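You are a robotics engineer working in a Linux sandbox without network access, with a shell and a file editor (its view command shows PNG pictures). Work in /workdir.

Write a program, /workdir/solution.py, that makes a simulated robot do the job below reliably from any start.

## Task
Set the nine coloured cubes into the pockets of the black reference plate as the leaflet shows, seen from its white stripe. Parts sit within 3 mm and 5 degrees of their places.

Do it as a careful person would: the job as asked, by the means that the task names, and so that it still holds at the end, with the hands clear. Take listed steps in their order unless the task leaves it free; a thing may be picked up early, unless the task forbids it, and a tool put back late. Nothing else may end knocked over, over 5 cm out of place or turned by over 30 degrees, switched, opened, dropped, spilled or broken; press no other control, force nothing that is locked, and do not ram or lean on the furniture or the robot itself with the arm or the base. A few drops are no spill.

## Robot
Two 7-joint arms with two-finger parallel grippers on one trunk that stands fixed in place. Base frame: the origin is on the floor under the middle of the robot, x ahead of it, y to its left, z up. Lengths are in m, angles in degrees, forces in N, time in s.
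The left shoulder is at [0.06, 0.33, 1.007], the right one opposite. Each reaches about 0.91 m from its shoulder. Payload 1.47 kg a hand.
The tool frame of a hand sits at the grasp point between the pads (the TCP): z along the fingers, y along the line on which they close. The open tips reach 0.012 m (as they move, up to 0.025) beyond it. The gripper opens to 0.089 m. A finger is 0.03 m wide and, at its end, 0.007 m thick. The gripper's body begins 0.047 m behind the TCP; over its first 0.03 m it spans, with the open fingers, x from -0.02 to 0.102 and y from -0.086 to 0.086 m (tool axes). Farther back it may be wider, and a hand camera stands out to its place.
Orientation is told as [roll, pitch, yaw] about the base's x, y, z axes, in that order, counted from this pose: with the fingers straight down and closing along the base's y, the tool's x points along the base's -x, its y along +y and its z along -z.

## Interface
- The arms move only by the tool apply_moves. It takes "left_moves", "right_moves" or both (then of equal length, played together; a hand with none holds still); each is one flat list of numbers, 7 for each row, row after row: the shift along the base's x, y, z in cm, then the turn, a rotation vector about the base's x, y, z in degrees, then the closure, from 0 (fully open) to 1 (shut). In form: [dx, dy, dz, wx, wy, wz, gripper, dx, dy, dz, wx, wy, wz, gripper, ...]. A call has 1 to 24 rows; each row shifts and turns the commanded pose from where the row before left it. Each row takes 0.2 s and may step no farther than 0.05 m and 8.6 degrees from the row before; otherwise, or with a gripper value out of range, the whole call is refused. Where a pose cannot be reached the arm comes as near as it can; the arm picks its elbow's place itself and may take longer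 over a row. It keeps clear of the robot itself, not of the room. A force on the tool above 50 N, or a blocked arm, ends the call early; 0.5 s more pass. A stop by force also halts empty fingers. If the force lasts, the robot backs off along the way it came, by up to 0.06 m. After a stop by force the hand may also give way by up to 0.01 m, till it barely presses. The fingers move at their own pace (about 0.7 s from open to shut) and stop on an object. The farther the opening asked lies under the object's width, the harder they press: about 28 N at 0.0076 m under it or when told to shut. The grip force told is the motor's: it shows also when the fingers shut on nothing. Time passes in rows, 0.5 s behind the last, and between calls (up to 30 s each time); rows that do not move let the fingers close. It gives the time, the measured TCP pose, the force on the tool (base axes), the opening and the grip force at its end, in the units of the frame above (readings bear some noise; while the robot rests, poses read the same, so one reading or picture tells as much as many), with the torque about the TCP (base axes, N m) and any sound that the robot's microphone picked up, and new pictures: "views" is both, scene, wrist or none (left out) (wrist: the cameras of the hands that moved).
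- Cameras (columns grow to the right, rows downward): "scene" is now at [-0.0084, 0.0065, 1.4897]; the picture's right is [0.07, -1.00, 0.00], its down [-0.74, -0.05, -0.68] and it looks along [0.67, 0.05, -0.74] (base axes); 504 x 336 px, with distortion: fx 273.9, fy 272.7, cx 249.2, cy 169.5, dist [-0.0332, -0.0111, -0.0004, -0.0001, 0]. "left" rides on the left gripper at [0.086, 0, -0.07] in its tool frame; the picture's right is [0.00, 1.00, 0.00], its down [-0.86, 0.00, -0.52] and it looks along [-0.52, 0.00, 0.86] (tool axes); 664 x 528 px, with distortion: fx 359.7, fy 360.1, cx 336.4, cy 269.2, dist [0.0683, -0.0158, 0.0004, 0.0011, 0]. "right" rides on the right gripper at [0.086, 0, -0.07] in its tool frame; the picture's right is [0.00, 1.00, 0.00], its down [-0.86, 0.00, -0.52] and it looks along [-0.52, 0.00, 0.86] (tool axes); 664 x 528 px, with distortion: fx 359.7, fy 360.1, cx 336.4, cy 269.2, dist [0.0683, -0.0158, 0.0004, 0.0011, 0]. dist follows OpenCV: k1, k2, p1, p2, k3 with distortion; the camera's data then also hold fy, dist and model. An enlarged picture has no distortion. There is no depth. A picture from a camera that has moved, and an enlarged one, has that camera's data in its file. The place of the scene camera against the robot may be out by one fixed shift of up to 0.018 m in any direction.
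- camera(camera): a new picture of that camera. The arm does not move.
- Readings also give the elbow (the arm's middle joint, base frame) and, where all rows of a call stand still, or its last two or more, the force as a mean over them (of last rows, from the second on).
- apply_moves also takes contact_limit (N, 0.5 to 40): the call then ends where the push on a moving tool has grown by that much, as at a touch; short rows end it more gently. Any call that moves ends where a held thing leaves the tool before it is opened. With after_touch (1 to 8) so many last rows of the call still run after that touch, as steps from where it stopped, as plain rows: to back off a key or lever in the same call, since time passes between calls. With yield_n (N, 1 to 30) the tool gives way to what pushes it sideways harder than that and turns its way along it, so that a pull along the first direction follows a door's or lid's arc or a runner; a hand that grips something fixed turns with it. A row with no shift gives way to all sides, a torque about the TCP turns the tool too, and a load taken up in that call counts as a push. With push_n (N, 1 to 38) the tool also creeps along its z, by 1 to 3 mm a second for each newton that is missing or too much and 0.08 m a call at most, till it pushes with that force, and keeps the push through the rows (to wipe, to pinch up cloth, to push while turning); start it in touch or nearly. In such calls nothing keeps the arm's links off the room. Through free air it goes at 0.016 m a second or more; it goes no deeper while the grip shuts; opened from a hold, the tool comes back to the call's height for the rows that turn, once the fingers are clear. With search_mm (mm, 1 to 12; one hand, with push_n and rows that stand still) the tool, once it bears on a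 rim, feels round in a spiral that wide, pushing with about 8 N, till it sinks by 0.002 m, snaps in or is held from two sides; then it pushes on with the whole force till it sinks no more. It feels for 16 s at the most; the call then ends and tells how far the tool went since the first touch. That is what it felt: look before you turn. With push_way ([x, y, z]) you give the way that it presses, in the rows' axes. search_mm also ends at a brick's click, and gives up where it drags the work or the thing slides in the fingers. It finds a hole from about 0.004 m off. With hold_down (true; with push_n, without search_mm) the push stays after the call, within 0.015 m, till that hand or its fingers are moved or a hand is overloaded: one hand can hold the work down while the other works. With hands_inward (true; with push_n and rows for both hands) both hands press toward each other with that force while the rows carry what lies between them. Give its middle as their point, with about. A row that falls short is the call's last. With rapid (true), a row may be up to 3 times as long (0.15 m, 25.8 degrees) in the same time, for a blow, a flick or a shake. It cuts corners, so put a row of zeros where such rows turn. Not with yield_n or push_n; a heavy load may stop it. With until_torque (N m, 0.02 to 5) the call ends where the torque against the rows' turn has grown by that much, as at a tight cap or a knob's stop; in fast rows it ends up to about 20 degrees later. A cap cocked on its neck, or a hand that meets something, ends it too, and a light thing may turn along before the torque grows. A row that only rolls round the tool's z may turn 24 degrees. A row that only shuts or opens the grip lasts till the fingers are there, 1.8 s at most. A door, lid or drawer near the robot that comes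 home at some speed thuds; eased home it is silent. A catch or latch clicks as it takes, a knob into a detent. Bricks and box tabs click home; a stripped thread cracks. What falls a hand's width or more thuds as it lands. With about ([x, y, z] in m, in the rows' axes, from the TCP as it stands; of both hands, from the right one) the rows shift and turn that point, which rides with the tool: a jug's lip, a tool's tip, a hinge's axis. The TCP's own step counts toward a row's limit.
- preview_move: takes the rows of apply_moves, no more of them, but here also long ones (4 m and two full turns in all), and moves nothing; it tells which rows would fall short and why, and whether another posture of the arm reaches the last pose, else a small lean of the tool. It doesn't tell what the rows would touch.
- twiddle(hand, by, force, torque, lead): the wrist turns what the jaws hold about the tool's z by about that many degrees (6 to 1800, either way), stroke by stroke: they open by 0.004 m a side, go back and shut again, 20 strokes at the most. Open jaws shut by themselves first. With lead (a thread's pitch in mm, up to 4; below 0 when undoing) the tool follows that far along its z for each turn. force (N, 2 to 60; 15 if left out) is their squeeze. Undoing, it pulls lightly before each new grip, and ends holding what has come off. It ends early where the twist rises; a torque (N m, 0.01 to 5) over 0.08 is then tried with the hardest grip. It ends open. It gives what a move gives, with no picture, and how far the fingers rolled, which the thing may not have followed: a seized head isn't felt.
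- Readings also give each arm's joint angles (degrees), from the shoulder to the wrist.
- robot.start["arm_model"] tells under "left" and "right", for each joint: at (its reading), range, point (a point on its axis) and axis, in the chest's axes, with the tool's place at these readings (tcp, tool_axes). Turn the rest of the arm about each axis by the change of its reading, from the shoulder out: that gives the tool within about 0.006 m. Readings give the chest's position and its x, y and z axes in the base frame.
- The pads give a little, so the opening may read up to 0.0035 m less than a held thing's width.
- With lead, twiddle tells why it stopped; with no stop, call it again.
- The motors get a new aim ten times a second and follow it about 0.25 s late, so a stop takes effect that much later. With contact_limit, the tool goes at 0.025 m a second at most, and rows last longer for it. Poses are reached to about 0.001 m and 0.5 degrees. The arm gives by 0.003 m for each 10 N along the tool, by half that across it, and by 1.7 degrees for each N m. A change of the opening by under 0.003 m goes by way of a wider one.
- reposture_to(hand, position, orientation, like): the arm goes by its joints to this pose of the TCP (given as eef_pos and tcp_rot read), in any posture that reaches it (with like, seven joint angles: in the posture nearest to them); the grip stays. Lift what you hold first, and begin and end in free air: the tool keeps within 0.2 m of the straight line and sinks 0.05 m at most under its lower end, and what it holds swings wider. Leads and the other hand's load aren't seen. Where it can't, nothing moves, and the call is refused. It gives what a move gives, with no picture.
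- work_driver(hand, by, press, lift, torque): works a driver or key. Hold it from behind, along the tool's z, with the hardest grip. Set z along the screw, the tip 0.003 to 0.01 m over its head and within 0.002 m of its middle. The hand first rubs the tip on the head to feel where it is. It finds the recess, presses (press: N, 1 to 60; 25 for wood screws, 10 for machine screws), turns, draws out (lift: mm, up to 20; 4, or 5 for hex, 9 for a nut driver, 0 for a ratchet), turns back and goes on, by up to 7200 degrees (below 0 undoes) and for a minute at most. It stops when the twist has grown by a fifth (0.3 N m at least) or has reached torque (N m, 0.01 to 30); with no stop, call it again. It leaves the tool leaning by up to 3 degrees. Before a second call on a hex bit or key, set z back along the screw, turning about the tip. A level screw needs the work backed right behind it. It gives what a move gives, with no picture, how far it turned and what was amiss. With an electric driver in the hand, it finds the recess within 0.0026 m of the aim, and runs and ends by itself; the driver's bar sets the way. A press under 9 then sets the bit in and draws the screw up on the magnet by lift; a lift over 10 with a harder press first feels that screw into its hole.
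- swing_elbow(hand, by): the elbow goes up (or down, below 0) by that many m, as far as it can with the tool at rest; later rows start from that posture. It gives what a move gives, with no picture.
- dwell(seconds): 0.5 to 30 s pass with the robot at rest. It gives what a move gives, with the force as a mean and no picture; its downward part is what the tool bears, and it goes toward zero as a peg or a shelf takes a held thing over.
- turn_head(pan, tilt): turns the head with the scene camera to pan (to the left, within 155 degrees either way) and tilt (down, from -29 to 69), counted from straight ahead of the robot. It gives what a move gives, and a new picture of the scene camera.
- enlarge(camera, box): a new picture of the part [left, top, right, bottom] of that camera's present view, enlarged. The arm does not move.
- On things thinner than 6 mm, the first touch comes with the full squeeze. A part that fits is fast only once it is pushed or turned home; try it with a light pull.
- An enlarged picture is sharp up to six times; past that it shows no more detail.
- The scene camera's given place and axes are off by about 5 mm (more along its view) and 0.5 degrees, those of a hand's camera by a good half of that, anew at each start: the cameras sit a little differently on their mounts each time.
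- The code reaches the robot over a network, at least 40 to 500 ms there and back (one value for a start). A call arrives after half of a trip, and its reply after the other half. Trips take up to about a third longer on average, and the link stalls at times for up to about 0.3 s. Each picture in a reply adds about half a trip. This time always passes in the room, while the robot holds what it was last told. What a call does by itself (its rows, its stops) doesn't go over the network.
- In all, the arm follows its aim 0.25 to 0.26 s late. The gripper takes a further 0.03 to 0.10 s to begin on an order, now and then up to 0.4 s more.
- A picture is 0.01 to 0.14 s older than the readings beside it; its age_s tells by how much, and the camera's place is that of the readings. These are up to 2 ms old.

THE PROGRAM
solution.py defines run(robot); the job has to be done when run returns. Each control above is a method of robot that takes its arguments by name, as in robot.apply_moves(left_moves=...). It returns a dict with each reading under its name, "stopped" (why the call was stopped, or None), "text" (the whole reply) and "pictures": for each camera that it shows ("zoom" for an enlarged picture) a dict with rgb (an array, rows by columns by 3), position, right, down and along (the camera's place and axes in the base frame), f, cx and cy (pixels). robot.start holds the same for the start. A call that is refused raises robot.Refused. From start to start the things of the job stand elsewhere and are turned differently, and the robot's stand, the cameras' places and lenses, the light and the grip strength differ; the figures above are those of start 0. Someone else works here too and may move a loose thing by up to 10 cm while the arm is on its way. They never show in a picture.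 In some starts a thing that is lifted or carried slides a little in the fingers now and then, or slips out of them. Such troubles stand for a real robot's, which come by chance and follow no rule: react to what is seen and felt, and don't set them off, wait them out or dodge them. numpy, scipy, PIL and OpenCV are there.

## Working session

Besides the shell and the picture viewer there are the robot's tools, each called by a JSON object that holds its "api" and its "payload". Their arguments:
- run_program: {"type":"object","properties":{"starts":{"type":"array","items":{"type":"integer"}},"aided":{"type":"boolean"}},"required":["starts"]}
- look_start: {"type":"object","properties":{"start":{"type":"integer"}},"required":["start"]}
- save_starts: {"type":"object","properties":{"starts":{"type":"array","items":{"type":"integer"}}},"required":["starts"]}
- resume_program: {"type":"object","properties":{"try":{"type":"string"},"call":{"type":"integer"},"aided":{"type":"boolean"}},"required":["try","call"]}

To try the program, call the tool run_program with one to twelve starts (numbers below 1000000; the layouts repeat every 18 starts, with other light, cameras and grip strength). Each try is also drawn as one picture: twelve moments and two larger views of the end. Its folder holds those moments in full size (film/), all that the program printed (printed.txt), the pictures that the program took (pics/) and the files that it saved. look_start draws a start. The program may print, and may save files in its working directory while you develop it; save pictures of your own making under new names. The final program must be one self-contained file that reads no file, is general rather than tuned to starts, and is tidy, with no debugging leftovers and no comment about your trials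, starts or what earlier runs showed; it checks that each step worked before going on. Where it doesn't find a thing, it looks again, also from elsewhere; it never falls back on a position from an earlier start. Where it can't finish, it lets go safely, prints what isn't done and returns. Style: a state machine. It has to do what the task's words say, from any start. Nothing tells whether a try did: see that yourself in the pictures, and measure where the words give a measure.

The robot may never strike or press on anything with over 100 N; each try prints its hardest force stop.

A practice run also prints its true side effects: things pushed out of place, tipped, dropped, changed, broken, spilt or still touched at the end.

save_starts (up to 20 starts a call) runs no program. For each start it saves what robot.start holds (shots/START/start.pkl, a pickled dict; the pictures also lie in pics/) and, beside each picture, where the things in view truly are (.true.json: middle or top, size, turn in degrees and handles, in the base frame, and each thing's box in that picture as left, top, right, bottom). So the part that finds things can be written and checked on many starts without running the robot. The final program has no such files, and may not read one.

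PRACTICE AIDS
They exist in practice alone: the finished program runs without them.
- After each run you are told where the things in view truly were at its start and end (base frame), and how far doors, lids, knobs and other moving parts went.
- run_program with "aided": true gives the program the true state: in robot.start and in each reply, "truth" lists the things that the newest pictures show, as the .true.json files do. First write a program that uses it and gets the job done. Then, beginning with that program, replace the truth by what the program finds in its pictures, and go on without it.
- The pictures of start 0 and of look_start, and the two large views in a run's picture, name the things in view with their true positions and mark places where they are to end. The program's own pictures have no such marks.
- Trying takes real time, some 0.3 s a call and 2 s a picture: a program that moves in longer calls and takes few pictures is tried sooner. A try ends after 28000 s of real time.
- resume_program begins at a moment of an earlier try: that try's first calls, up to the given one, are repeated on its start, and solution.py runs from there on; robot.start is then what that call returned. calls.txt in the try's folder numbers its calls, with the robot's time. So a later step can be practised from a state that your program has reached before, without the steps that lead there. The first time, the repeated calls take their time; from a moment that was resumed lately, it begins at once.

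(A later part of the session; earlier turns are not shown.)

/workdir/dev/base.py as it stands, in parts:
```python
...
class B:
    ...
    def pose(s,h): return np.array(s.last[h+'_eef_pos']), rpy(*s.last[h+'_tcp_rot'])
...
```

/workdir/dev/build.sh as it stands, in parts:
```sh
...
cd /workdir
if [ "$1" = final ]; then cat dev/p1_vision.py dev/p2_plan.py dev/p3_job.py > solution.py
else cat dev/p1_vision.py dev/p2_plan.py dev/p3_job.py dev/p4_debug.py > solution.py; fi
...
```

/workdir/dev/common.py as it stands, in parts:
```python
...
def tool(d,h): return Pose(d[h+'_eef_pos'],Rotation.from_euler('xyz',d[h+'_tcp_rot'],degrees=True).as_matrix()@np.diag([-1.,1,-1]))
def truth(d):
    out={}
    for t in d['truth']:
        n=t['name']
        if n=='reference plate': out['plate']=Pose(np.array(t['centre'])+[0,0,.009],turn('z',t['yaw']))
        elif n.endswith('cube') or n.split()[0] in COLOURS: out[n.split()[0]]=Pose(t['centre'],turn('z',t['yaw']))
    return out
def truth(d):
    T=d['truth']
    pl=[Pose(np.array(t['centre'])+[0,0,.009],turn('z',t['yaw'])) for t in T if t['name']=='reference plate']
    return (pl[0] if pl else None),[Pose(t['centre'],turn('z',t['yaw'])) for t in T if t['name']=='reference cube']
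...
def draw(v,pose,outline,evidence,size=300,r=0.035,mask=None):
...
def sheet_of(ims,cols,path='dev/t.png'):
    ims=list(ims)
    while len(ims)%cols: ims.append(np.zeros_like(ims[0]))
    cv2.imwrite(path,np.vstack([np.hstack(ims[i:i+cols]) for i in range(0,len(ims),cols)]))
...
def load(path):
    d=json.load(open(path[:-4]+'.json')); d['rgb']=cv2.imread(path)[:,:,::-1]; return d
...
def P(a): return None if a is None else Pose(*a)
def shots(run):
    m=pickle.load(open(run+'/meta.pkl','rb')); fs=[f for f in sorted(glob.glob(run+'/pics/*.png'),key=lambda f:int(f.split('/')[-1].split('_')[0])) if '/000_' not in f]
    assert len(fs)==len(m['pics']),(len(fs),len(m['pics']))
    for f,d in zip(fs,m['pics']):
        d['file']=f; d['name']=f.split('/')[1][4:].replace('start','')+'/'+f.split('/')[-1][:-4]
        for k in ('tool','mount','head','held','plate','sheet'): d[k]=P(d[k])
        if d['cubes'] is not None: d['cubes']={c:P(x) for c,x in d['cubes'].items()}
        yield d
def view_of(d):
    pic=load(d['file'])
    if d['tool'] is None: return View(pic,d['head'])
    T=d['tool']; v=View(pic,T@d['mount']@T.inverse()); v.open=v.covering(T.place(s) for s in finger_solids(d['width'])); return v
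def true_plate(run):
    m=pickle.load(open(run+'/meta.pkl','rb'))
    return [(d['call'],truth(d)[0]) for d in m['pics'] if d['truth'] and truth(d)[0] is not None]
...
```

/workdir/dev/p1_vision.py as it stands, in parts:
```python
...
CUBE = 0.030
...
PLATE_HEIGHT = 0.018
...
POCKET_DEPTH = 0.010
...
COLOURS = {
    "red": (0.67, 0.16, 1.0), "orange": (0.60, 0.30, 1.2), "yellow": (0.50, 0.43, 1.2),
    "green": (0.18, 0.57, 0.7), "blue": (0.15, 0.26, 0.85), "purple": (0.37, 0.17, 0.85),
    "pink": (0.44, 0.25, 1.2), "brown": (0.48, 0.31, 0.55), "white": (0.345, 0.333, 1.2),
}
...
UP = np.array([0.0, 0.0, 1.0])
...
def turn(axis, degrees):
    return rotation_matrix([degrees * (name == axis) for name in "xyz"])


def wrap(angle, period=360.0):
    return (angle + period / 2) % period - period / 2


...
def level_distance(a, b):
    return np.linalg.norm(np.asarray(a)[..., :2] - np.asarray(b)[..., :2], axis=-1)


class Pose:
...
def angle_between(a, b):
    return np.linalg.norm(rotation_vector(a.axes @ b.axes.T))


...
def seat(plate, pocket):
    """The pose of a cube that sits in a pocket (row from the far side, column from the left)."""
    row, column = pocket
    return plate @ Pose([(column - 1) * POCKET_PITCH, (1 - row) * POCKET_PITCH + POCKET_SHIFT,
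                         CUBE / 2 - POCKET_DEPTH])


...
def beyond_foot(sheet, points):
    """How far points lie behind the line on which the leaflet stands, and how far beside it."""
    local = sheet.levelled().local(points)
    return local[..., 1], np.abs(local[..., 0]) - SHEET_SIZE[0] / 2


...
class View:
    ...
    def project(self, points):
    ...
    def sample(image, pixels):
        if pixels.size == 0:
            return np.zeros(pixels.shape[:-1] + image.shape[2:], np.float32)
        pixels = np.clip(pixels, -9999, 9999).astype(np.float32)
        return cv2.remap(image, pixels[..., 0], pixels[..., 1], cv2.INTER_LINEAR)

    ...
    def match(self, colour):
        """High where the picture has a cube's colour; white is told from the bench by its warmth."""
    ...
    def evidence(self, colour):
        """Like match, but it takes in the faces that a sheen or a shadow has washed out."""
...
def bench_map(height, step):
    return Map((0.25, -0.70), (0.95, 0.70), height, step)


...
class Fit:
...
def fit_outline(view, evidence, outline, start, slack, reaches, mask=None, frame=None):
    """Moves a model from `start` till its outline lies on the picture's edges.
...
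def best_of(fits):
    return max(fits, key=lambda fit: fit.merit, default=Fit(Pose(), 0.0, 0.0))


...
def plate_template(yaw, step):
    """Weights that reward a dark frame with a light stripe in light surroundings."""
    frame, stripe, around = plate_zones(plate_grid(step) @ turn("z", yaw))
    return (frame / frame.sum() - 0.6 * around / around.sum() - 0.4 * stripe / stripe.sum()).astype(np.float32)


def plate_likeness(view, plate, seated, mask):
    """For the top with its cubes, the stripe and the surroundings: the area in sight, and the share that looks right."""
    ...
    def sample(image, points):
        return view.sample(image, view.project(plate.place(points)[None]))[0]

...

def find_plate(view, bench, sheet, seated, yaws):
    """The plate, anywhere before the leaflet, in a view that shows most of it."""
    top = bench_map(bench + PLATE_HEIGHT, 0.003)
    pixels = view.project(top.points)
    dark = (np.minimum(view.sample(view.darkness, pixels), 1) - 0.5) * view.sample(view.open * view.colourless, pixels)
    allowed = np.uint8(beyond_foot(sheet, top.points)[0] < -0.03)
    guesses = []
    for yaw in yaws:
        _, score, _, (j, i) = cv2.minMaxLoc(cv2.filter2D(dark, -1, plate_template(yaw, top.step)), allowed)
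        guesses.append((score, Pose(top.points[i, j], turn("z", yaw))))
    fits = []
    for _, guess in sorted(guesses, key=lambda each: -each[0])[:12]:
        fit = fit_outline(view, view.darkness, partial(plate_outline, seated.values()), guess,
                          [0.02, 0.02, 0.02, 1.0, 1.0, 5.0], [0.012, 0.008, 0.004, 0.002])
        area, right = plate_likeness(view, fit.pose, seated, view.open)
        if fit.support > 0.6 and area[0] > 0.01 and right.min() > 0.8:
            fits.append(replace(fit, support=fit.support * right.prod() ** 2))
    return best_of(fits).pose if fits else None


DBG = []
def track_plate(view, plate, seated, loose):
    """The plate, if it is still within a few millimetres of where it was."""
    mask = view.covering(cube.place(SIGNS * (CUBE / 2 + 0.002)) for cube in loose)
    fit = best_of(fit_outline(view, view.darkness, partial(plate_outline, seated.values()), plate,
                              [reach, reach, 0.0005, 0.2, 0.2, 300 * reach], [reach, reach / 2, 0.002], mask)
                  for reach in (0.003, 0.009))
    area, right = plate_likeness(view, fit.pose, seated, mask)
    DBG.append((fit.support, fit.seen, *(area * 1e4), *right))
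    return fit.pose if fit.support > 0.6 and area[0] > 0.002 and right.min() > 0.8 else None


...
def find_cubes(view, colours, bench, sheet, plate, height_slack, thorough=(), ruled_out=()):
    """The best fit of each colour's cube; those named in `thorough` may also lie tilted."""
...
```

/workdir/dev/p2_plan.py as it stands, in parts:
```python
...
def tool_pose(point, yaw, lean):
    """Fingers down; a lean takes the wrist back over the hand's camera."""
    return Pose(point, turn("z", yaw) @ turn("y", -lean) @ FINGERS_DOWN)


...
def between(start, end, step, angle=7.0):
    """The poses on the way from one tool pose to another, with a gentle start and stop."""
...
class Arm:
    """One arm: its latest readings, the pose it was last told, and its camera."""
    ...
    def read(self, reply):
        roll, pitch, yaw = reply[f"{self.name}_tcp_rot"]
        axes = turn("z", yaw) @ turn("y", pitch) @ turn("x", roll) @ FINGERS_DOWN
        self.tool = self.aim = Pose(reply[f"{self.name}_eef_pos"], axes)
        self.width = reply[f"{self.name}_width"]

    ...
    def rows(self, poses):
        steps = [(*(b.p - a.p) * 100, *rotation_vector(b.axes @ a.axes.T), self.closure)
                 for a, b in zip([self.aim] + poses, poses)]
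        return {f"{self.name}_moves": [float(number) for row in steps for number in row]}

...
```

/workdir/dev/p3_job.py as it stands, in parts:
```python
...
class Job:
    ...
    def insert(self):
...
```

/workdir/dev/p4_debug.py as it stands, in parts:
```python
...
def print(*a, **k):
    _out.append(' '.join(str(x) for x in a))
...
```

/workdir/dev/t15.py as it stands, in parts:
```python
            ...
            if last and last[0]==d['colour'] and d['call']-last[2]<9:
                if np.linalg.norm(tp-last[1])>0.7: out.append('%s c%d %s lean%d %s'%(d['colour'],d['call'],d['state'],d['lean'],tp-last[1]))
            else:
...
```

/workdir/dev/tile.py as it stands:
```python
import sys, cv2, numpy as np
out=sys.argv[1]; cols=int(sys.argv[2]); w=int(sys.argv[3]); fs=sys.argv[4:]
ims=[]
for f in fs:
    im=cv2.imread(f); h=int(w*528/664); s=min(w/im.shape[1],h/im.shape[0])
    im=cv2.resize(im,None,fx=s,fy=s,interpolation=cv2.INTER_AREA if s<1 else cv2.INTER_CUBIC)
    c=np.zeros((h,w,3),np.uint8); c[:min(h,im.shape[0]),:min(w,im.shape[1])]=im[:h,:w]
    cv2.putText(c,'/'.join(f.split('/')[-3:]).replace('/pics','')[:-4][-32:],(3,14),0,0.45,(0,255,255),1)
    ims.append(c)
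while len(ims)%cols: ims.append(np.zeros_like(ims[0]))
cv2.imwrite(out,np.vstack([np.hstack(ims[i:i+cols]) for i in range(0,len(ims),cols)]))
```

```bash
cd /workdir && python - <<'E'
s=open('dev/p1_vision.py').read()
s=s.replace("    DBG.append((fit.support, fit.seen, *(area * 1e4), *right))\n","").replace("DBG = []\n","")
s=s.replace("if fit.support > 0.6 and area[0] > 0.002 and right.min() > 0.8 else None","if fit.support > 0.7 and area[0] > 0.002 and right.min() > 0.75 else None")
open('dev/p1_vision.py','w').write(s)
E
cat > dev/t19.py <<'E'
from common import *
import multiprocessing as mp
cv2.setNumThreads(1)
def one(run):
    TP=true_plate(run); last=None; cnt={}; out=[]; n=0; ts=[]
    for d in shots(run):
        if d['state'] not in('measure_plate','survey','inspect') or d['cam']=='scene': continue
        tp=min(TP,key=lambda x:abs(x[0]-d['call']))[1]
        if d['state']=='survey':
            first=last!=d['call']-1; last=d['call']
            if not first or len(d['seated'])%2: continue
        key=(d['state'],d['cam'],len(d['seated'])); cnt[key]=cnt.get(key,0)+1
        if cnt[key]>(1 if d['state']=='survey' else 3): continue
        v=view_of(d); seated={c:d['pockets'][c] for c in d['seated']}
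        t0=time.time()
        p=find_plate(v,d['bench'],d['sheet'],seated,range(0,360,6) if d['tool'] is None else tp.yaw+1+np.array([-3,0,3])); n+=1; ts.append(time.time()-t0)
        e=p and np.r_[(p.p-tp.p)*1000,wrap(p.yaw-tp.yaw)]
        if p is None or abs(e[3])>3 or np.abs(e[:3]).max()>(30 if d['tool'] is None else 2.5): out.append('%s %s %d %s'%(d['name'],d['state'],len(seated),e))
    return run,n,round(np.mean(ts),2),out
with mp.Pool(2) as p:
    for r in p.imap(one,sys.argv[1:]): print(*r)
E
python dev/t19.py runs/009* runs/010*
```

```text
runs/009_start20 9 0.79 ['20/142_zoom survey 4 None', '20/191_zoom survey 6 None', '20/241_zoom survey 8 None']
runs/009_start26 9 0.79 ['26/015_left measure_plate 0 [-2.6  0.6  1.1 -0.1]']
runs/009_start28 9 0.73 ['28/272_zoom survey 8 None']
runs/009_start34 9 0.7 ['34/012_zoom measure_plate 0 [ 31.6  22.6 -28.6  -0.4]', '34/195_zoom survey 4 None', '34/267_zoom survey 6 None', '34/316_zoom survey 8 None']
runs/010_start18 10 0.52 ['18/076_zoom measure_plate 1 None', '18/078_zoom measure_plate 1 None']
runs/010_start21 9 0.68 []
runs/010_start22 7 0.32 ['22/012_zoom measure_plate 0 [ 35.   14.3 -26.7   1.1]']
runs/010_start24 7 0.64 []
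runs/010_start25 9 0.76 ['25/175_zoom survey 4 None', '25/227_zoom survey 6 None', '25/279_zoom survey 8 None']
runs/010_start27 9 0.77 []
runs/010_start29 8 0.75 ['29/258_zoom survey 8 None']
runs/010_start30 5 0.51 []
runs/010_start31 6 0.34 ['31/012_zoom measure_plate 0 [ 29.8   8.7 -30.6  -1. ]']
runs/010_start32 9 0.75 []
runs/010_start33 10 0.7 []
runs/010_start35 9 0.76 ['35/257_zoom survey 8 None']
```

```bash
cd /workdir && cat > dev/t20.py <<'E'
from common import *
ims=[]
for name in sys.argv[1:]:
    n,p=name.split('/'); run=glob.glob('runs/0[01][90]_start'+n)[-1]
    d=[d for d in shots(run) if d['name'].startswith(name)][0]; v=view_of(d); seated={c:d['pockets'][c] for c in d['seated']}
    tp=min(true_plate(run),key=lambda x:abs(x[0]-d['call']))[1]
    f=fit_outline(v,v.darkness,partial(plate_outline,seated.values()),tp,[0.02,0.02,0.02,1,1,5],[0.012,0.008,0.004,0.002])
    print(name,(f.pose.p-tp.p)*1000,'sup %.2f'%f.support,[x*k for x,k in zip(plate_likeness(v,f.pose,seated,v.open),(1e4,100))],d['bench'])
    ims.append(draw(v,f.pose,partial(plate_outline,seated.values()),v.darkness/2,size=450,r=0.12))
sheet_of(ims,4)
E
python dev/t20.py 22/012 31/012 20/241 25/175
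```

```text
22/012 [ 34.9  14.2 -26.6] sup 0.97 [array([211.6,  14. ,  85. ]), array([ 99.5, 100. , 100. ])] 0.8476402482917625
31/012 [ 29.7   8.6 -30.5] sup 0.97 [array([211.6,  14. ,  85. ]), array([ 99.6, 100. , 100. ])] 0.8458943546737577
20/241 [-0.1  0.6  1.3] sup 0.99 [array([149.5,  14. ,  78.8]), array([ 98.9, 100. , 100. ])] 0.8497768037040121
25/175 [ 0.9  0.4 -1.1] sup 0.97 [array([170.8,  14. ,  83. ]), array([ 99., 100., 100.])] 0.8502086138799186
```

View /workdir/dev/t.png

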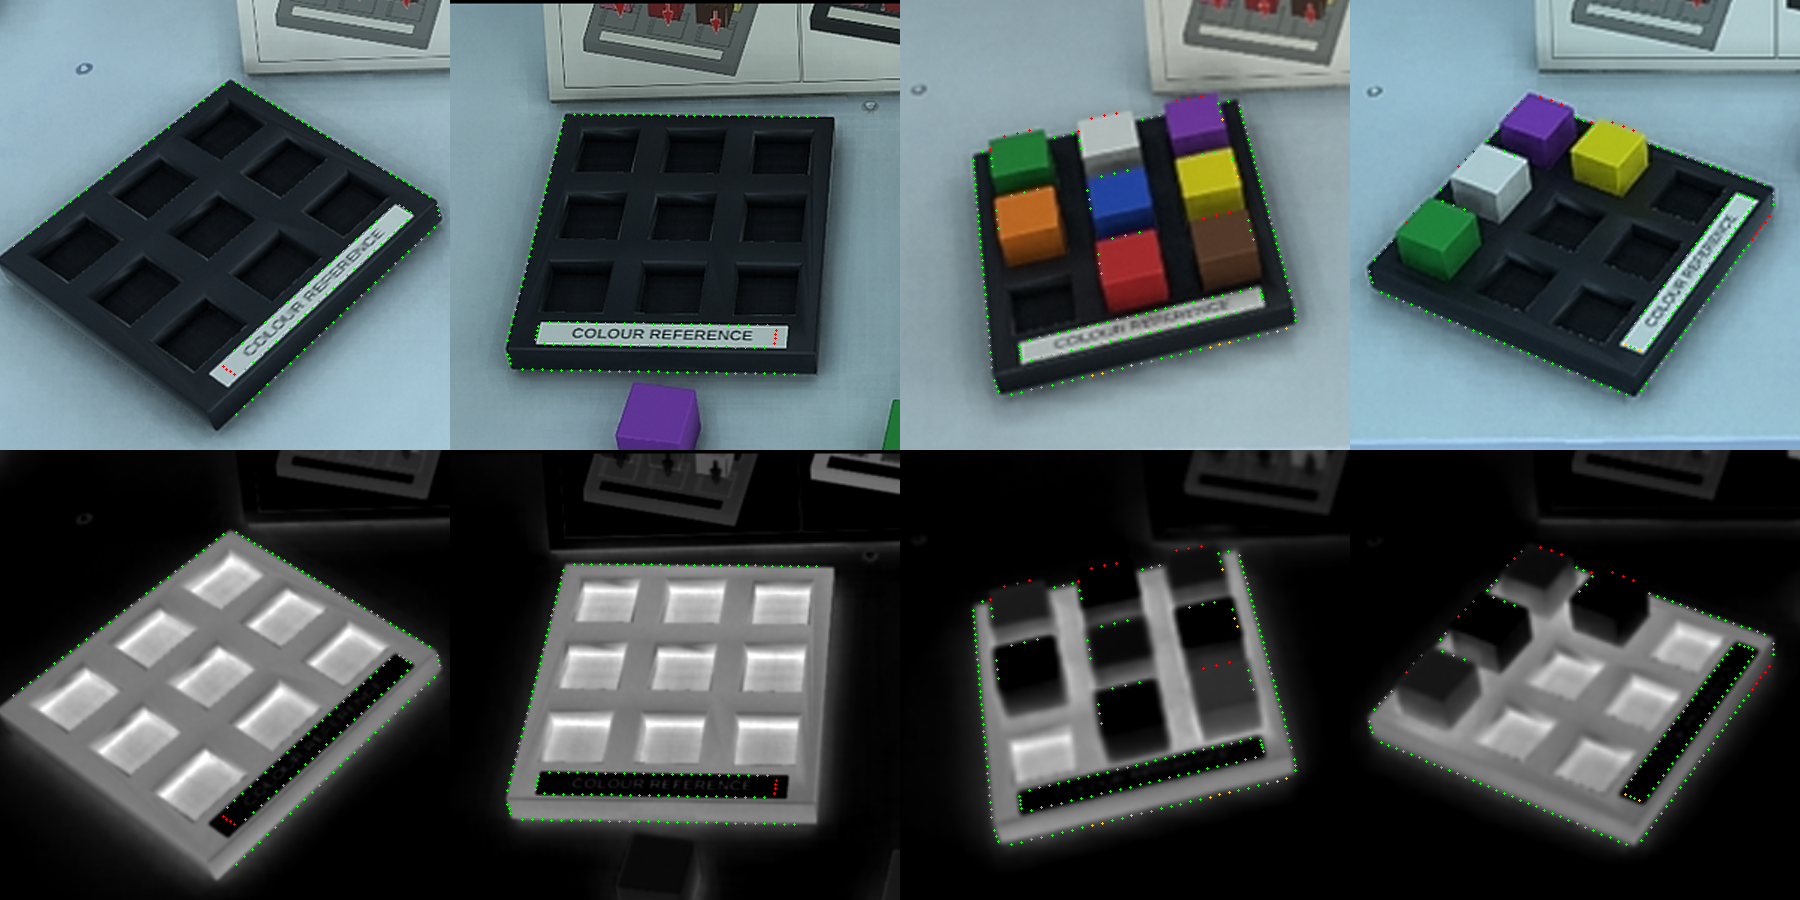

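```bash
cd /workdir && python - <<'E'
s=open('dev/p1_vision.py').read()
a=s.index('def find_plate('); b=s.index('def track_plate(')
s=s[:a]+'''def find_plate(view, bench, height_slack, sheet, seated, yaws=range(0, 360, 6)):
    """The plate, anywhere before the leaflet, in a view that shows most of it."""
    top = bench_map(bench + PLATE_HEIGHT, 0.003)
    pixels, lids = view.project(top.points), view.project(top.points + UP * (CUBE - POCKET_DEPTH))
    dark = (np.minimum(view.sample(view.darkness, pixels), 1) - 0.5) * view.sample(view.open * view.colourless, pixels)
    patches = {pocket: cv2.blur(view.sample(view.match(colour), lids), (9, 9)) for colour, pocket in seated.items()}
    allowed = np.uint8(beyond_foot(sheet, top.points)[0] < -0.03)
    guesses = []
    for yaw in yaws:
        response = cv2.filter2D(dark, -1, plate_template(yaw, top.step))
        for pocket, patch in patches.items():
            shift = np.rint(seat(Pose(axes=turn("z", yaw)), pocket).p / top.step).astype(int)
            response += 0.1 * np.roll(patch, (-shift[1], -shift[0]), axis=(0, 1))
        _, score, _, (j, i) = cv2.minMaxLoc(response, allowed)
        guesses.append((score, Pose(top.points[i, j], turn("z", yaw))))
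    fits = []
    for _, guess in sorted(guesses, key=lambda each: -each[0])[:12]:
        fit = fit_outline(view, view.darkness, partial(plate_outline, seated.values()), guess,
                          [0.02, 0.02, height_slack, 0.4, 0.4, 5.0], [0.012, 0.008, 0.004, 0.002])
        area, right = plate_likeness(view, fit.pose, seated, view.open)
        if fit.support > 0.7 and area[0] > 0.008 and right.min() > 0.75:
            fits.append(replace(fit, support=fit.support * right.prod() ** 2))
    return best_of(fits).pose if fits else None


'''+s[b:]
open('dev/p1_vision.py','w').write(s)
s=open('dev/t19.py').read()
s=s.replace("find_plate(v,d['bench'],d['sheet']","find_plate(v,d['bench'],0.0005 if d['tool'] is None else 0.02,d['sheet']").replace("len(d['seated'])%2","0")
open('dev/t19.py','w').write(s)
E
python dev/t19.py runs/009* runs/010*
```

```text
runs/009_start20 14 0.9 []
runs/009_start26 14 0.89 ['26/015_left measure_plate 0 [-2.6  0.6  1.2 -0.1]']
runs/009_start28 14 0.81 []
runs/009_start34 14 0.81 []
runs/010_start18 12 0.58 ['18/076_zoom measure_plate 1 None', '18/078_zoom measure_plate 1 [  4.8 -14.8   0.  -89.6]']
runs/010_start21 14 0.79 []
runs/010_start22 7 0.35 []
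runs/010_start24 11 0.75 []
runs/010_start25 14 0.83 []
runs/010_start27 14 0.89 []
runs/010_start29 12 0.85 []
runs/010_start30 7 0.6 []
runs/010_start31 6 0.35 []
runs/010_start32 14 0.92 []
runs/010_start33 14 0.82 []
runs/010_start35 14 0.91 []
```

```bash
cd /workdir && python dev/t20.py 18/076 18/078 && python dev/tile.py dev/t.png 2 504 runs/010_start18/pics/076_zoom.png runs/010_start18/pics/078_zoom.png
```

```text
18/076 [-0.9  0.1 -0.9] sup 1.00 [array([40.9,  0. , 24.7]), array([ 99.8, 100. , 100. ])] 0.8499975476377128
18/078 [ 11.5   6.5 -12.8] sup 1.00 [array([115.7,   0. ,  43.9]), array([ 99.1, 100. , 100. ])] 0.8499975476377128
```

View /workdir/dev/t.png

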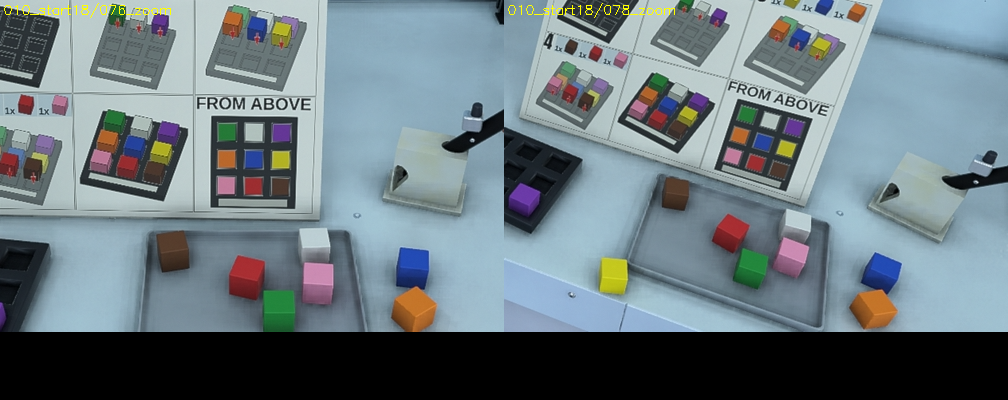

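```bash
cd /workdir && grep -n -B4 -A1 "white cube is" runs/010_start24/log.txt | cut -c1-200 | head -24; cat > dev/t21.py <<'E'
from common import *
import multiprocessing as mp
cv2.setNumThreads(1)
# all survey results against truth
def one(run):
    out=[];ims=[];n=0; views=[]; seen=set(); E=[]
    for d in shots(run):
        if d['state']!='survey' or d['cam']!='zoom': views=[]; continue
        views.append(d)
        if len(views)!=2: continue
        tp,cs=truth(d); cs+=truth(views[0])[1]; tp=tp or truth(views[0])[0]
        if '22' in run or level_distance(tp.p,d['plate'].p)>0.01 or len(d['seated']) in seen or len(d['seated'])%3: continue
        seen.add(len(d['seated']))
        vs=[view_of(x) for x in views]; found=[find_cubes(v,COLOURS,d['bench'],d['sheet'],d['plate'],0.002) for v in vs]
        for c in COLOURS:
            if c in d['seated']: continue
            k=int(np.argmax([f[c].merit for f in found])); f=found[k][c]; e=min(level_distance(t.p,f.pose.p) for t in cs); n+=1; E.append(e*1000)
            if e>0.016 or f.merit<0.7:
                out.append('%s %s %s e%.0f m%.2f'%(views[k]['name'],c,f.pose.p*1000,e*1000,f.merit))
                if f.merit>0: ims.append(draw(vs[k],f.pose,cube_outline,vs[k].evidence(c),size=260,r=0.09))
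    return run,n,np.round(np.percentile(E,[50,95]),1) if E else 0,out,ims
A=[]
with mp.Pool(2) as p:
    for r in p.imap(one,sys.argv[1:]): print(*r[:4]); A+=r[4]
if A: sheet_of(A[:14],7)
E
python dev/t21.py runs/009* runs/010*
```

```text
10-[34 57s 0.0c] insert>RELEASE held [-0.9 -0.2 29.6] [ 0.  14.  -0.3] off [-0.1  1.  -1. ]
11-[37 61s 0.2c] release>SURVEY 
12-[41 67s 1.5c] survey>CHOOSE re(635 -21 869) or(700 -112 866) ye(644 -154 868) gr(524 -113 868) bl(522 -54 867) pi(653 -248 865) br(632 -71 868) wh(710 -297 865)
13-[43 67s 0.3c] choose>APPROACH white right (14, 0.0, 0.046) pick (703.8 -297.5 893.6 y7.4 t14.0) tw-4 drop (564.0 68.0 895.5 y-0.0 t14.0) tw38 spot True cost 4.7
14:The white cube is not under the hand.
15-[46 75s 1.0c] approach>SURVEY (709.8 -296.7 865.5 y-82.6 t0.1) (14, 0.0, 0.046)
16-[51 81s 2.5c] survey>CHOOSE re(635 -21 869) or(699 -112 867) ye(644 -154 868) gr(524 -113 868) bl(522 -54 866) pi(654 -249 864) br(632 -72 868)
17-[51 81s 0.0c] choose>SEARCH 
18-[56 94s 1.8c] search>CHOOSE 
19:The white cube is left out: neither hand can take it to its pocket.
20-[56 94s 0.1c] choose>CHOOSE 
--
182-[400 637s 0.5c] carry>FINISH held [ 1.5  0.5 25. ] [0.  0.  0.2] off [ 3.3 12.9 52.5]
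183-   call 402 apply_moves  touch in row 22 
184-[406 656s 0.0c] finish>DONE 
185-Not done: the pink cube is not in its pocket (stopped early).
186:Not done: the white cube is not in its pocket (neither hand can take it to its pocket).
runs/009_start20 18 [4.6 8. ] []
runs/009_start26 18 [5.  7.9] []
runs/009_start28 18 [2.9 5.2] []
runs/009_start34 18 [10.2 14.1] []
runs/010_start18 15 [ 3.5 76.6] ['18/020_zoom white [714.5 -99.8 866.5] e77 m0.76', '18/159_zoom white [714.6 -99.7 866.4] e77 m0.74']
runs/010_start21 18 [2.  4.5] []
runs/010_start22 0 0 []
runs/010_start24 18 [4.3 5. ] []
runs/010_start25 18 [5.3 9.5] []
runs/010_start27 18 [3.9 6.5] []
runs/010_start29 18 [3.8 8.8] []
runs/010_start30 15 [5.2 7.5] []
runs/010_start31 0 0 []
runs/010_start32 18 [1.9 4.3] []
runs/010_start33 18 [2.8 5.8] []
runs/010_start35 18 [3.6 5.3] []
```

View /workdir/dev/t.png

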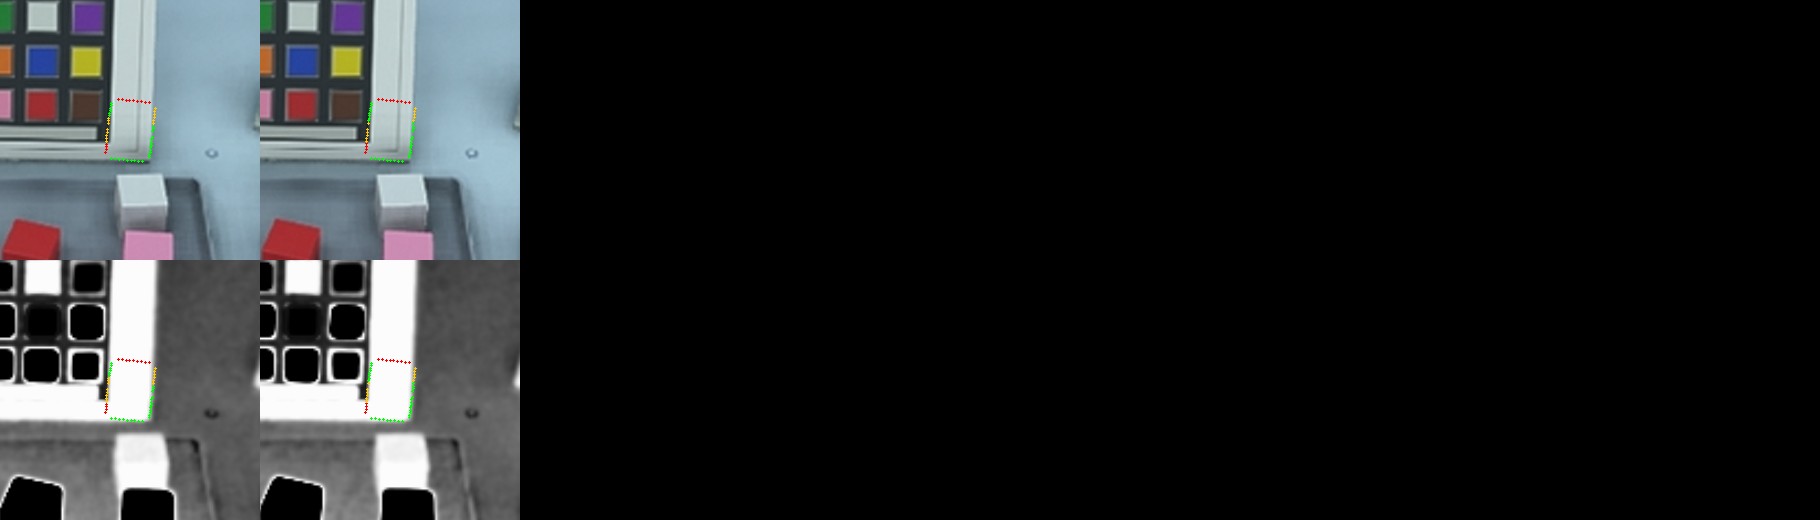

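```bash
cd /workdir && cat > dev/show.py <<'E'
from common import *
run,a,b=sys.argv[1],int(sys.argv[2]),int(sys.argv[3]); w=int(sys.argv[4]) if len(sys.argv)>4 else 480
ims=[]
for d in shots(run):
    if a<=d['call']<=b:
        im=cv2.imread(d['file']); k=w/im.shape[1]; im=cv2.resize(im,None,fx=k,fy=k,interpolation=cv2.INTER_AREA)
        c=np.zeros((int(w*0.8),w,3),np.uint8); c[:im.shape[0]]=im[:c.shape[0]]; cv2.putText(c,'%s c%d %s'%(d['name'],d['call'],d['state']),(5,20),0,0.55,(0,0,255),2); ims.append(c)
sheet_of(ims[:12],min(len(ims),1920//w))
E
python dev/show.py runs/010_start24 40 56; python - <<'E'
import sys; sys.path.insert(0,'/workdir/dev')
from common import *
for d in shots('runs/010_start24'):
    if d['call'] in (41,46,51,56,57,58): print(d['name'],d['call'],[tuple(np.round(c.p*1000).astype(int).tolist()) for c in truth(d)[1]], d['cubes'].get('white') and d['cubes']['white'].p*1000, d['sheet'].p*1000,d['sheet'].yaw)
E
```

```text
24/052_zoom 41 [(527, -109, 865), (708, -293, 865), (664, 112, 873), (695, -108, 869), (524, -51, 865), (642, -150, 869), (652, -244, 865), (635, -19, 869), (631, -69, 869)] [ 710.1 -296.9  865.1] [754.6  29.3 855.5] -90.13237839166167
24/058_right 46 [(527, -109, 865), (708, -293, 865), (664, 112, 873), (695, -108, 869), (524, -51, 865), (642, -150, 869), (652, -244, 865), (635, -19, 869), (631, -69, 869)] [ 709.8 -296.7  865.5] [754.6  29.3 855.5] -90.13237839166167
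24/064_zoom 51 [(527, -109, 865), (708, -293, 865), (664, 112, 873), (695, -108, 869), (524, -51, 865), (642, -150, 869), (652, -244, 865), (635, -19, 869), (631, -69, 869)] [ 709.8 -296.7  865.5] [754.6  29.3 855.5] -90.13237839166167
24/071_left 56 [(527, -109, 865), (708, -293, 865), (664, 112, 873), (695, -108, 869), (524, -51, 865), (642, -150, 869), (652, -244, 865), (635, -19, 869), (631, -69, 869)] None [754.6  29.3 855.5] -90.13237839166167
```

View /workdir/dev/t.png

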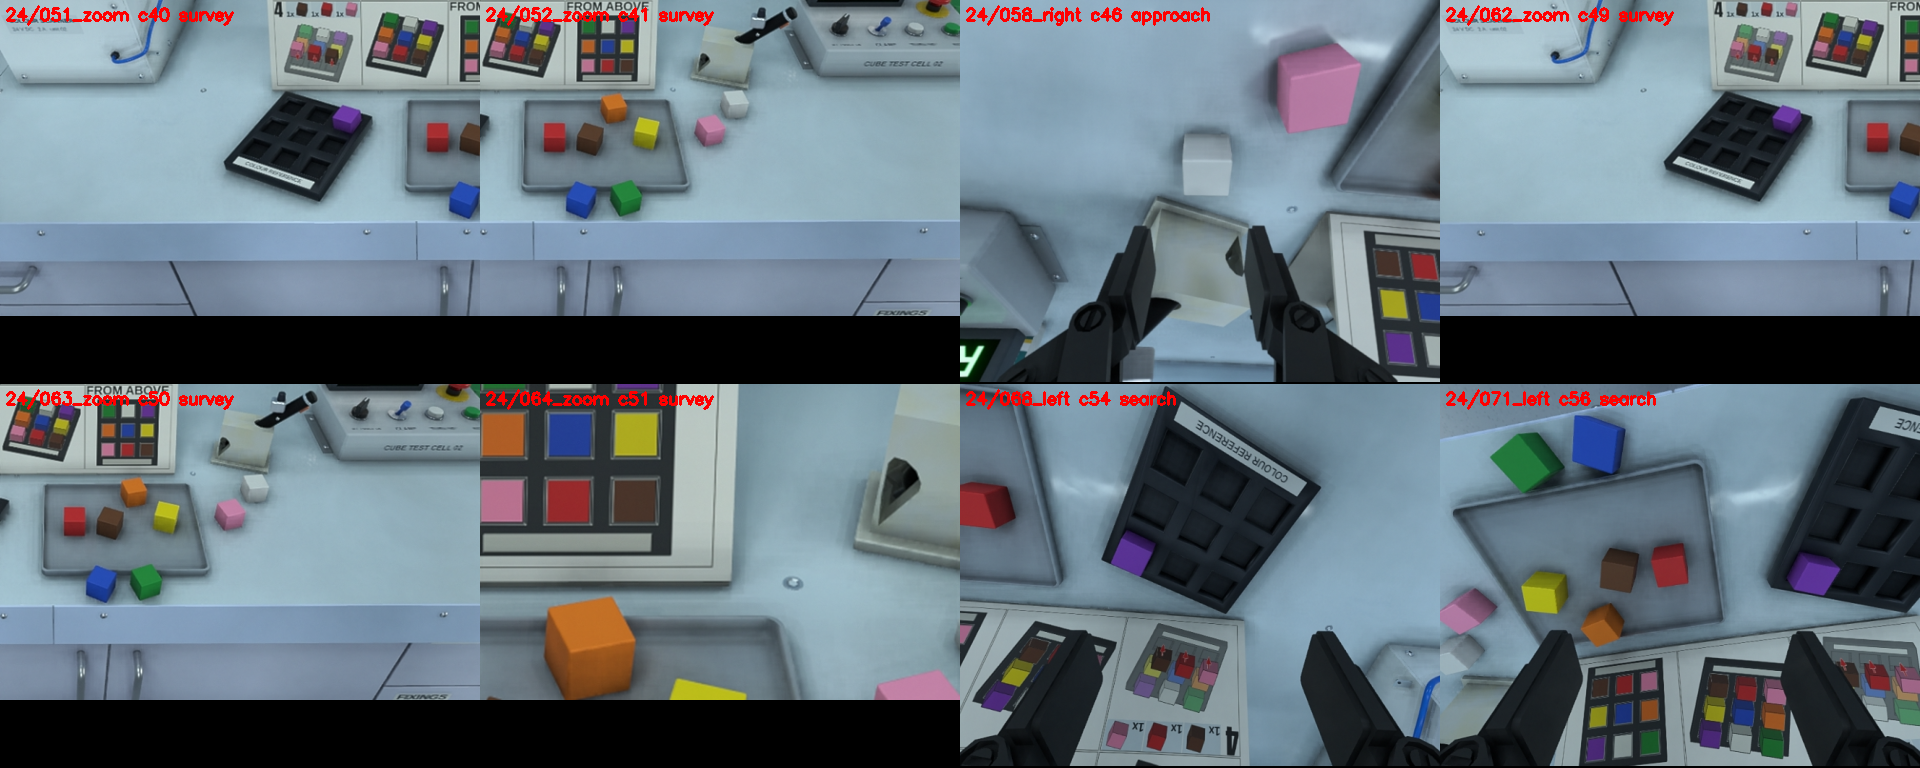

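```bash
cd /workdir && cat > dev/t22.py <<'E'
from common import *
import multiprocessing as mp
cv2.setNumThreads(1)
# approach pictures: wanted cube against truth
def one(run):
    out=[];ims=[];E=[]
    for d in shots(run):
        if d['state']!='approach' or not d['truth']: continue
        c=d['colour']; _,cs=truth(d); t=min(cs,key=lambda t:level_distance(t.p,d['cubes'][c].p))
        if level_distance(t.p,d['cubes'][c].p)>0.02: continue
        v=view_of(d); f=find_cubes(v,[c],d['bench'],d['sheet'],d['plate'],0.003,[c])[c]
        e=np.r_[(f.pose.p-t.p)*1000,wrap(f.pose.yaw-t.yaw,90),f.pose.tilt,f.support*100,f.seen*100]; E.append(e)
        if np.abs(e[:3]).max()>3 or abs(e[3])>3 or e[4]>3 or f.support<0.8:
            out.append('%s %s %s'%(d['name'],c,e)); ims.append(draw(v,f.pose if f.support and np.abs(e[:3]).max()<30 else t,cube_outline,v.evidence(c),size=260,r=0.06))
    return run,len(E),out,ims
A=[]
with mp.Pool(2) as p:
    for r in p.imap(one,sys.argv[1:]): r[2] and print(*r[:3]); A+=r[3]
if A: sheet_of(A[:14],min(7,len(A)))
E
python dev/t22.py runs/009* runs/010*
```

```text
runs/009_start20 10 ['20/066_left white [143.6  52.1  34.4 -43.9  29.7  94.7  70.4]', '20/198_right brown [ -1.4   1.2   3.1  -0.1   0.2 100.  100. ]']
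runs/009_start26 11 ['26/247_left brown [ -3.6  -0.4   3.   -0.3   0.  100.  100. ]']
runs/009_start34 13 ['34/274_right brown [ -1.1   2.3   3.5  -0.1   0.2 100.  100. ]']
runs/010_start24 11 ['24/058_right white [ 60.4 123.3   4.7  -6.8   0.   35.2 100. ]']
```

View /workdir/dev/t.png

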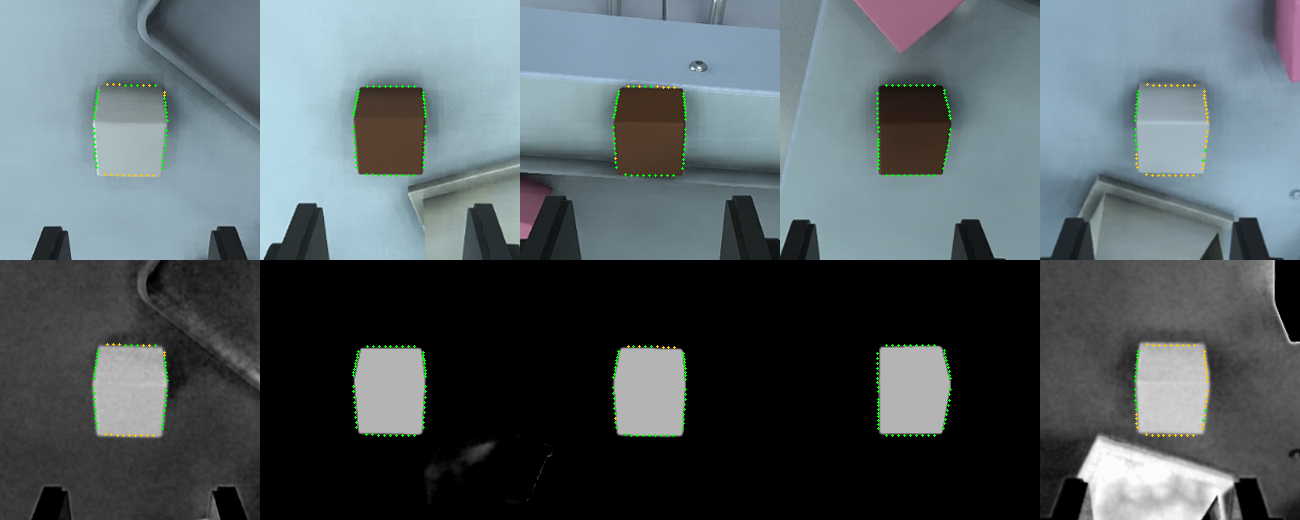

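```bash
cd /workdir && grep -B4 -A7 "did not get over" runs/010_start35/log.txt | cut -c1-250 | head -14; echo ...; grep -B3 -A2 "did not get over" runs/010_start33/log.txt | cut -c1-250 | head -8; echo ...; grep -B6 -A3 "does not sit right" runs/010_start33/log.txt | cut -c1-220|head -12; python - <<'E'
import sys; sys.path.insert(0,'/workdir/dev')
from common import *
for run in sorted(glob.glob('runs/009*')+glob.glob('runs/010*')):
    m=pickle.load(open(run+'/meta.pkl','rb')); C={c['call']:c for c in m['calls']}
    for mv in m['moves']:
        if not mv['ok'] and not C[mv['call']]['stopped']:
            a,t=P(mv['aim']),P(mv['tool']); print(run[-7:],mv['call'],mv['state'],mv['hand'],'aim',a.p*1000,'y%.0f t%.0f'%(a.yaw,a.tilt),'off',(t.p-a.p)*1000,'%.1f'%angle_between(a,t),np.array(C[mv['call']]['joints']),mv['rows'])
E
```

```text
[38 54s 1.4c] survey>CHOOSE re(504 -167 867) or(432 -89 864) ye(544 -96 867) gr(493 -76 869) bl(562 -282 867) pi(485 -266 864) br(422 -15 868) wh(627 -259 864)
[40 54s 0.0c] choose>APPROACH white right (20, 0.005, 0.046) pick (613.6 -260.2 892.9 y7.1 t20.0) tw0 drop (515.6 247.1 901.4 y-9.6 t20.0) tw61 spot False cost 7.2
[43 62s 0.9c] approach>GRASP (623.2 -257.5 865.0 y-81.8 t0.2) (20, 0.0, 0.046)
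[46 68s 0.0c] grasp>CARRY off [-0.  -0.1  0.7] w30.0
The white cube did not get over its goal.
[48 74s 0.0c] carry>DIVERT held [ 1.7  0.  29.7] [ 0. 20.  0.] off [  30.  -150.9   49.9]
[48 74s 0.1c] divert>CARRY white right (20, 0.0, 0.046) pick (614.7 -258.7 893.6 y8.2 t20.0) tw-1 drop (577.5 -156.0 895.6 y-0.0 t20.0) tw19 spot True cost 0.3
[50 77s 1.0c] carry>SET_DOWN held [ 3.8  0.1 33.4] [ 0.  24.7 -0.1] off [-0.3 -0.1 56.2]
   call 52 apply_moves  touch in row 9 (
[52 83s 0.0c] set_down>RELEASE held [ 3.8  0.1 33.4] [ 0.  24.7 -0.1] off [-0.3  0.2  7.9]
[54 86s 0.0c] release>SURVEY 
[58 92s 1.3c] survey>CHOOSE re(506 -167 865) or(432 -89 864) ye(544 -96 867) gr(493 -76 869) bl(562 -282 867) pi(485 -266 864) br(421 -15 869) wh(589 -157 866)
...
[242 356s 1.8c] choose>APPROACH orange right (20, 0.005, 0.038) pick (698.1 -250.3 894.1 y20.6 t20.0) tw-14 drop (640.7 183.6 901.7 y38.4 t20.0) tw3 spot False cost 10.4
[245 366s 0.3c] approach>GRASP (713.3 -244.8 865.8 y-70.7 t0.2) (20, 0.0, 0.038)
[248 372s 0.0c] grasp>CARRY off [ 0.5 -0.1  1.3] w30.2
The orange cube did not get over its goal.
[250 377s 0.0c] carry>DIVERT held [ 1.7  0.  29.7] [ 0. 20.  0.] off [  16.1 -100.5   50.9]
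[250 377s 0.3c] divert>CARRY orange right (20, 0.0, 0.038) pick (705.2 -247.6 894.3 y19.3 t20.0) tw-12 drop (633.5 -244.0 895.8 y-0.0 t20.0) tw9 spot True cost 0.2
...
[208 312s 0.4c] carry>CARRY held [-0.8  0.5 26.7] [ 0.   0.  -0.1] off [ 3.   1.6 50.8]
[210 314s 0.4c] carry>ALIGN held [-0.6  0.2 26.3] [ 0.   0.  -0.2] off [-0.5 -0.5 51.1]
[213 318s 0.3c] align>INSERT held [-0.6  0.2 26.3] [ 0.   0.  -0.2] off [-0.5  0.3 12. ] plate (614.0 222.8 868.3 y-51.6 t0.0)
   call 214 apply_moves  touch in row 5 (
   call 215 apply_moves SEARCH stopped in row 2 (left hand): it sank and bears again, or is held from two sides; the commanded pose is now the measured one
[215 325s 0.0c] insert>RELEASE held [-0.6  0.2 26.3] [ 0.   0.  -0.2] off [ 2.7  2.2 -0.2]
The blue cube does not sit right.
[218 328s 0.2c] release>SURVEY 
The plate is no longer where it was.
[222 333s 0.1c] survey>MEASURE_PLATE re(694 -306 866) or(711 -246 866) bl(621 229 873) pi(520 2 865) br(617 -92 870)
start28 56 carry right aim [668.3  76.8 951.9] y2 t84 off [-1.5  1.6 10.7] 2.3 [  25.9   34.5   21.3   99.9 -127.2   56.4  -45.4] 11
start28 57 carry right aim [ 585.5 -108.   951.9] y-0 t20 off [  1.7  -1.6 -11.4] 2.2 [  -7.2   10.5   33.6  117.2  -26.5   36.8 -135.8] 11
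start28 230 release right aim [603.4  74.4 952.3] y2 t7 off [ 0.1 -3.6 -7.6] 0.8 [  17.    44.6   36.1   64.3  -30.8   74.5 -130.2] 6
start34 159 release left aim [678.7 110.9 952. ] y0 t1 off [-0.8  1.6 -6.8] 0.5 [  -2.5   45.5   38.4   62.5  -26.    80.2 -148.9] 6
start33 250 carry right aim [640.7 183.6 951.1] y38 t20 off [  16.1 -100.5    1.5] 4.8 [ 175.3  -70.   -92.6   67.6  -80.4   77.8 -149.6] 20
start35 48 carry right aim [515.6 247.1 950.8] y-10 t20 off [  30.  -150.9    0.5] 5.1 [175.3 -62.  -92.2  85.4 -82.   88.1 -94.9] 23
```

```bash
cd /workdir && sed -n 46,51p runs/010_start35/calls.txt | cut -c1-400; ls runs/010_start35; python - <<'E'
import pickle
m=pickle.load(open('/workdir/runs/010_start35/meta.pkl','rb'))
print([c for c in m['calls'] if c['call'] in (48,)])
print([c['text'] for c in m['calls'] if c['text']][0][:1500])
E
```

```text
46 68.0 s apply_moves
47 69.9 s apply_moves
48 73.8 s apply_moves
49 77.2 s apply_moves
50 77.2 s camera
51 80.9 s apply_moves
calls.txt
film
film.png
log.txt
meta.pkl
pics
printed.txt
solution.py
[{'call': 48, 'name': 'apply_moves', 'state': 'carry', 't': 73.8, 'stopped': '', 'sound': [], 'text': None, 'hand': 'right', 'tool': (array([0.5456, 0.0962, 0.9513]), array([[-0.93547002,  0.07839568,  0.34460115],
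       [ 0.07526613,  0.99691021, -0.02247307],
       [-0.3452982 ,  0.00491392, -0.93848016]])), 'width': 0.03, 'force': [0.1, 0.6, -0.8], 'joints': [175.3, -62.0, -92.2, 85.4, -82.0, 88.1, -94.9]}]
t: 83.2
left_eef_pos: [0.3, 0.55, 1.1001]
left_tcp_rot: [-0.1, 0.1, 50.1]
left_contact_force: [-0.4, 0.1, 0.6]
left_wrist_torque: [-0.03, 0.0, 0.01]
left_width: 0.0368
left_gripper_force: 0.0
left_joint angles: [-36.4, -29.1, -4.5, 122.2, -2.1, 87.0, -170.1]
left_elbow: [-0.0191, 0.2766, 1.2892]
right_eef_pos: [0.5772, -0.1558, 0.9035]
right_tcp_rot: [0.0, -19.8, 0.0]
right_contact_force: [-0.4, 0.5, 0.0]
right_wrist_torque: [-0.01, -0.01, 0.0]
right_width: 0.03
right_gripper_force: 27.8
right_joint angles: [127.2, -67.8, -82.9, 118.6, -85.7, 77.7, -111.1]
right_elbow: [0.2618, -0.5116, 1.1234]
right joints allow a turn about the tool's z of: [290.0, -60.0]
chest position: [0.0, 0.0, 1.0069]
chest axes: [[1.0, 0.0, 0.0], [0.0, 1.0, 0.0], [0.0, 0.0, 1.0]]
head pan, tilt: [-0.1, 42.0]
stopped in row 9 (right hand): the force on the tool changed by as much as was asked; the commanded pose now lies on the row's line, as far along as the tool got
```

```bash
cd /workdir && cat dev/p1_vision.py dev/p2_plan.py > solution.py && cat >> solution.py <<'E'

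def extra(r): return {k: str(v)[:420] for k, v in r.items() if not k.startswith(('left_', 'right_', 'chest', 'head', 'text', 'pictures', 'right joints', 'left joints'))}
def run(robot):
    np.set_printoptions(precision=1, suppress=True)
    a = Arm(robot, 'right'); a.closure = 1
    print(a.tool.p*1000, robot.start['right_joint angles'])
    goal = tool_pose((0.5156, 0.2471, 0.9508), -9.6, 20)
    for step, ang in ((0.25, 50), (0.1, 20), (0.025, 7)):
        print(step, extra(robot.preview_move(**a.rows(between(a.aim, goal, step, ang)))))
    def go(d, n=1):
        r = robot.apply_moves(right_moves=[*d, 0, 0, 0, 1]*n + [0, 0, 0, 0, 0, 0, 1], views='none')
        print(d, n, np.array(r['right_eef_pos'])*1000, extra(r))
    go((0, 0, 4), 2)
    for k in range(9): go((1.5, 0, 0), 1 if k else 6)
    go((-2, 0, 0)); go((-2, 0, 0))
E
```

```text
(no output)
```

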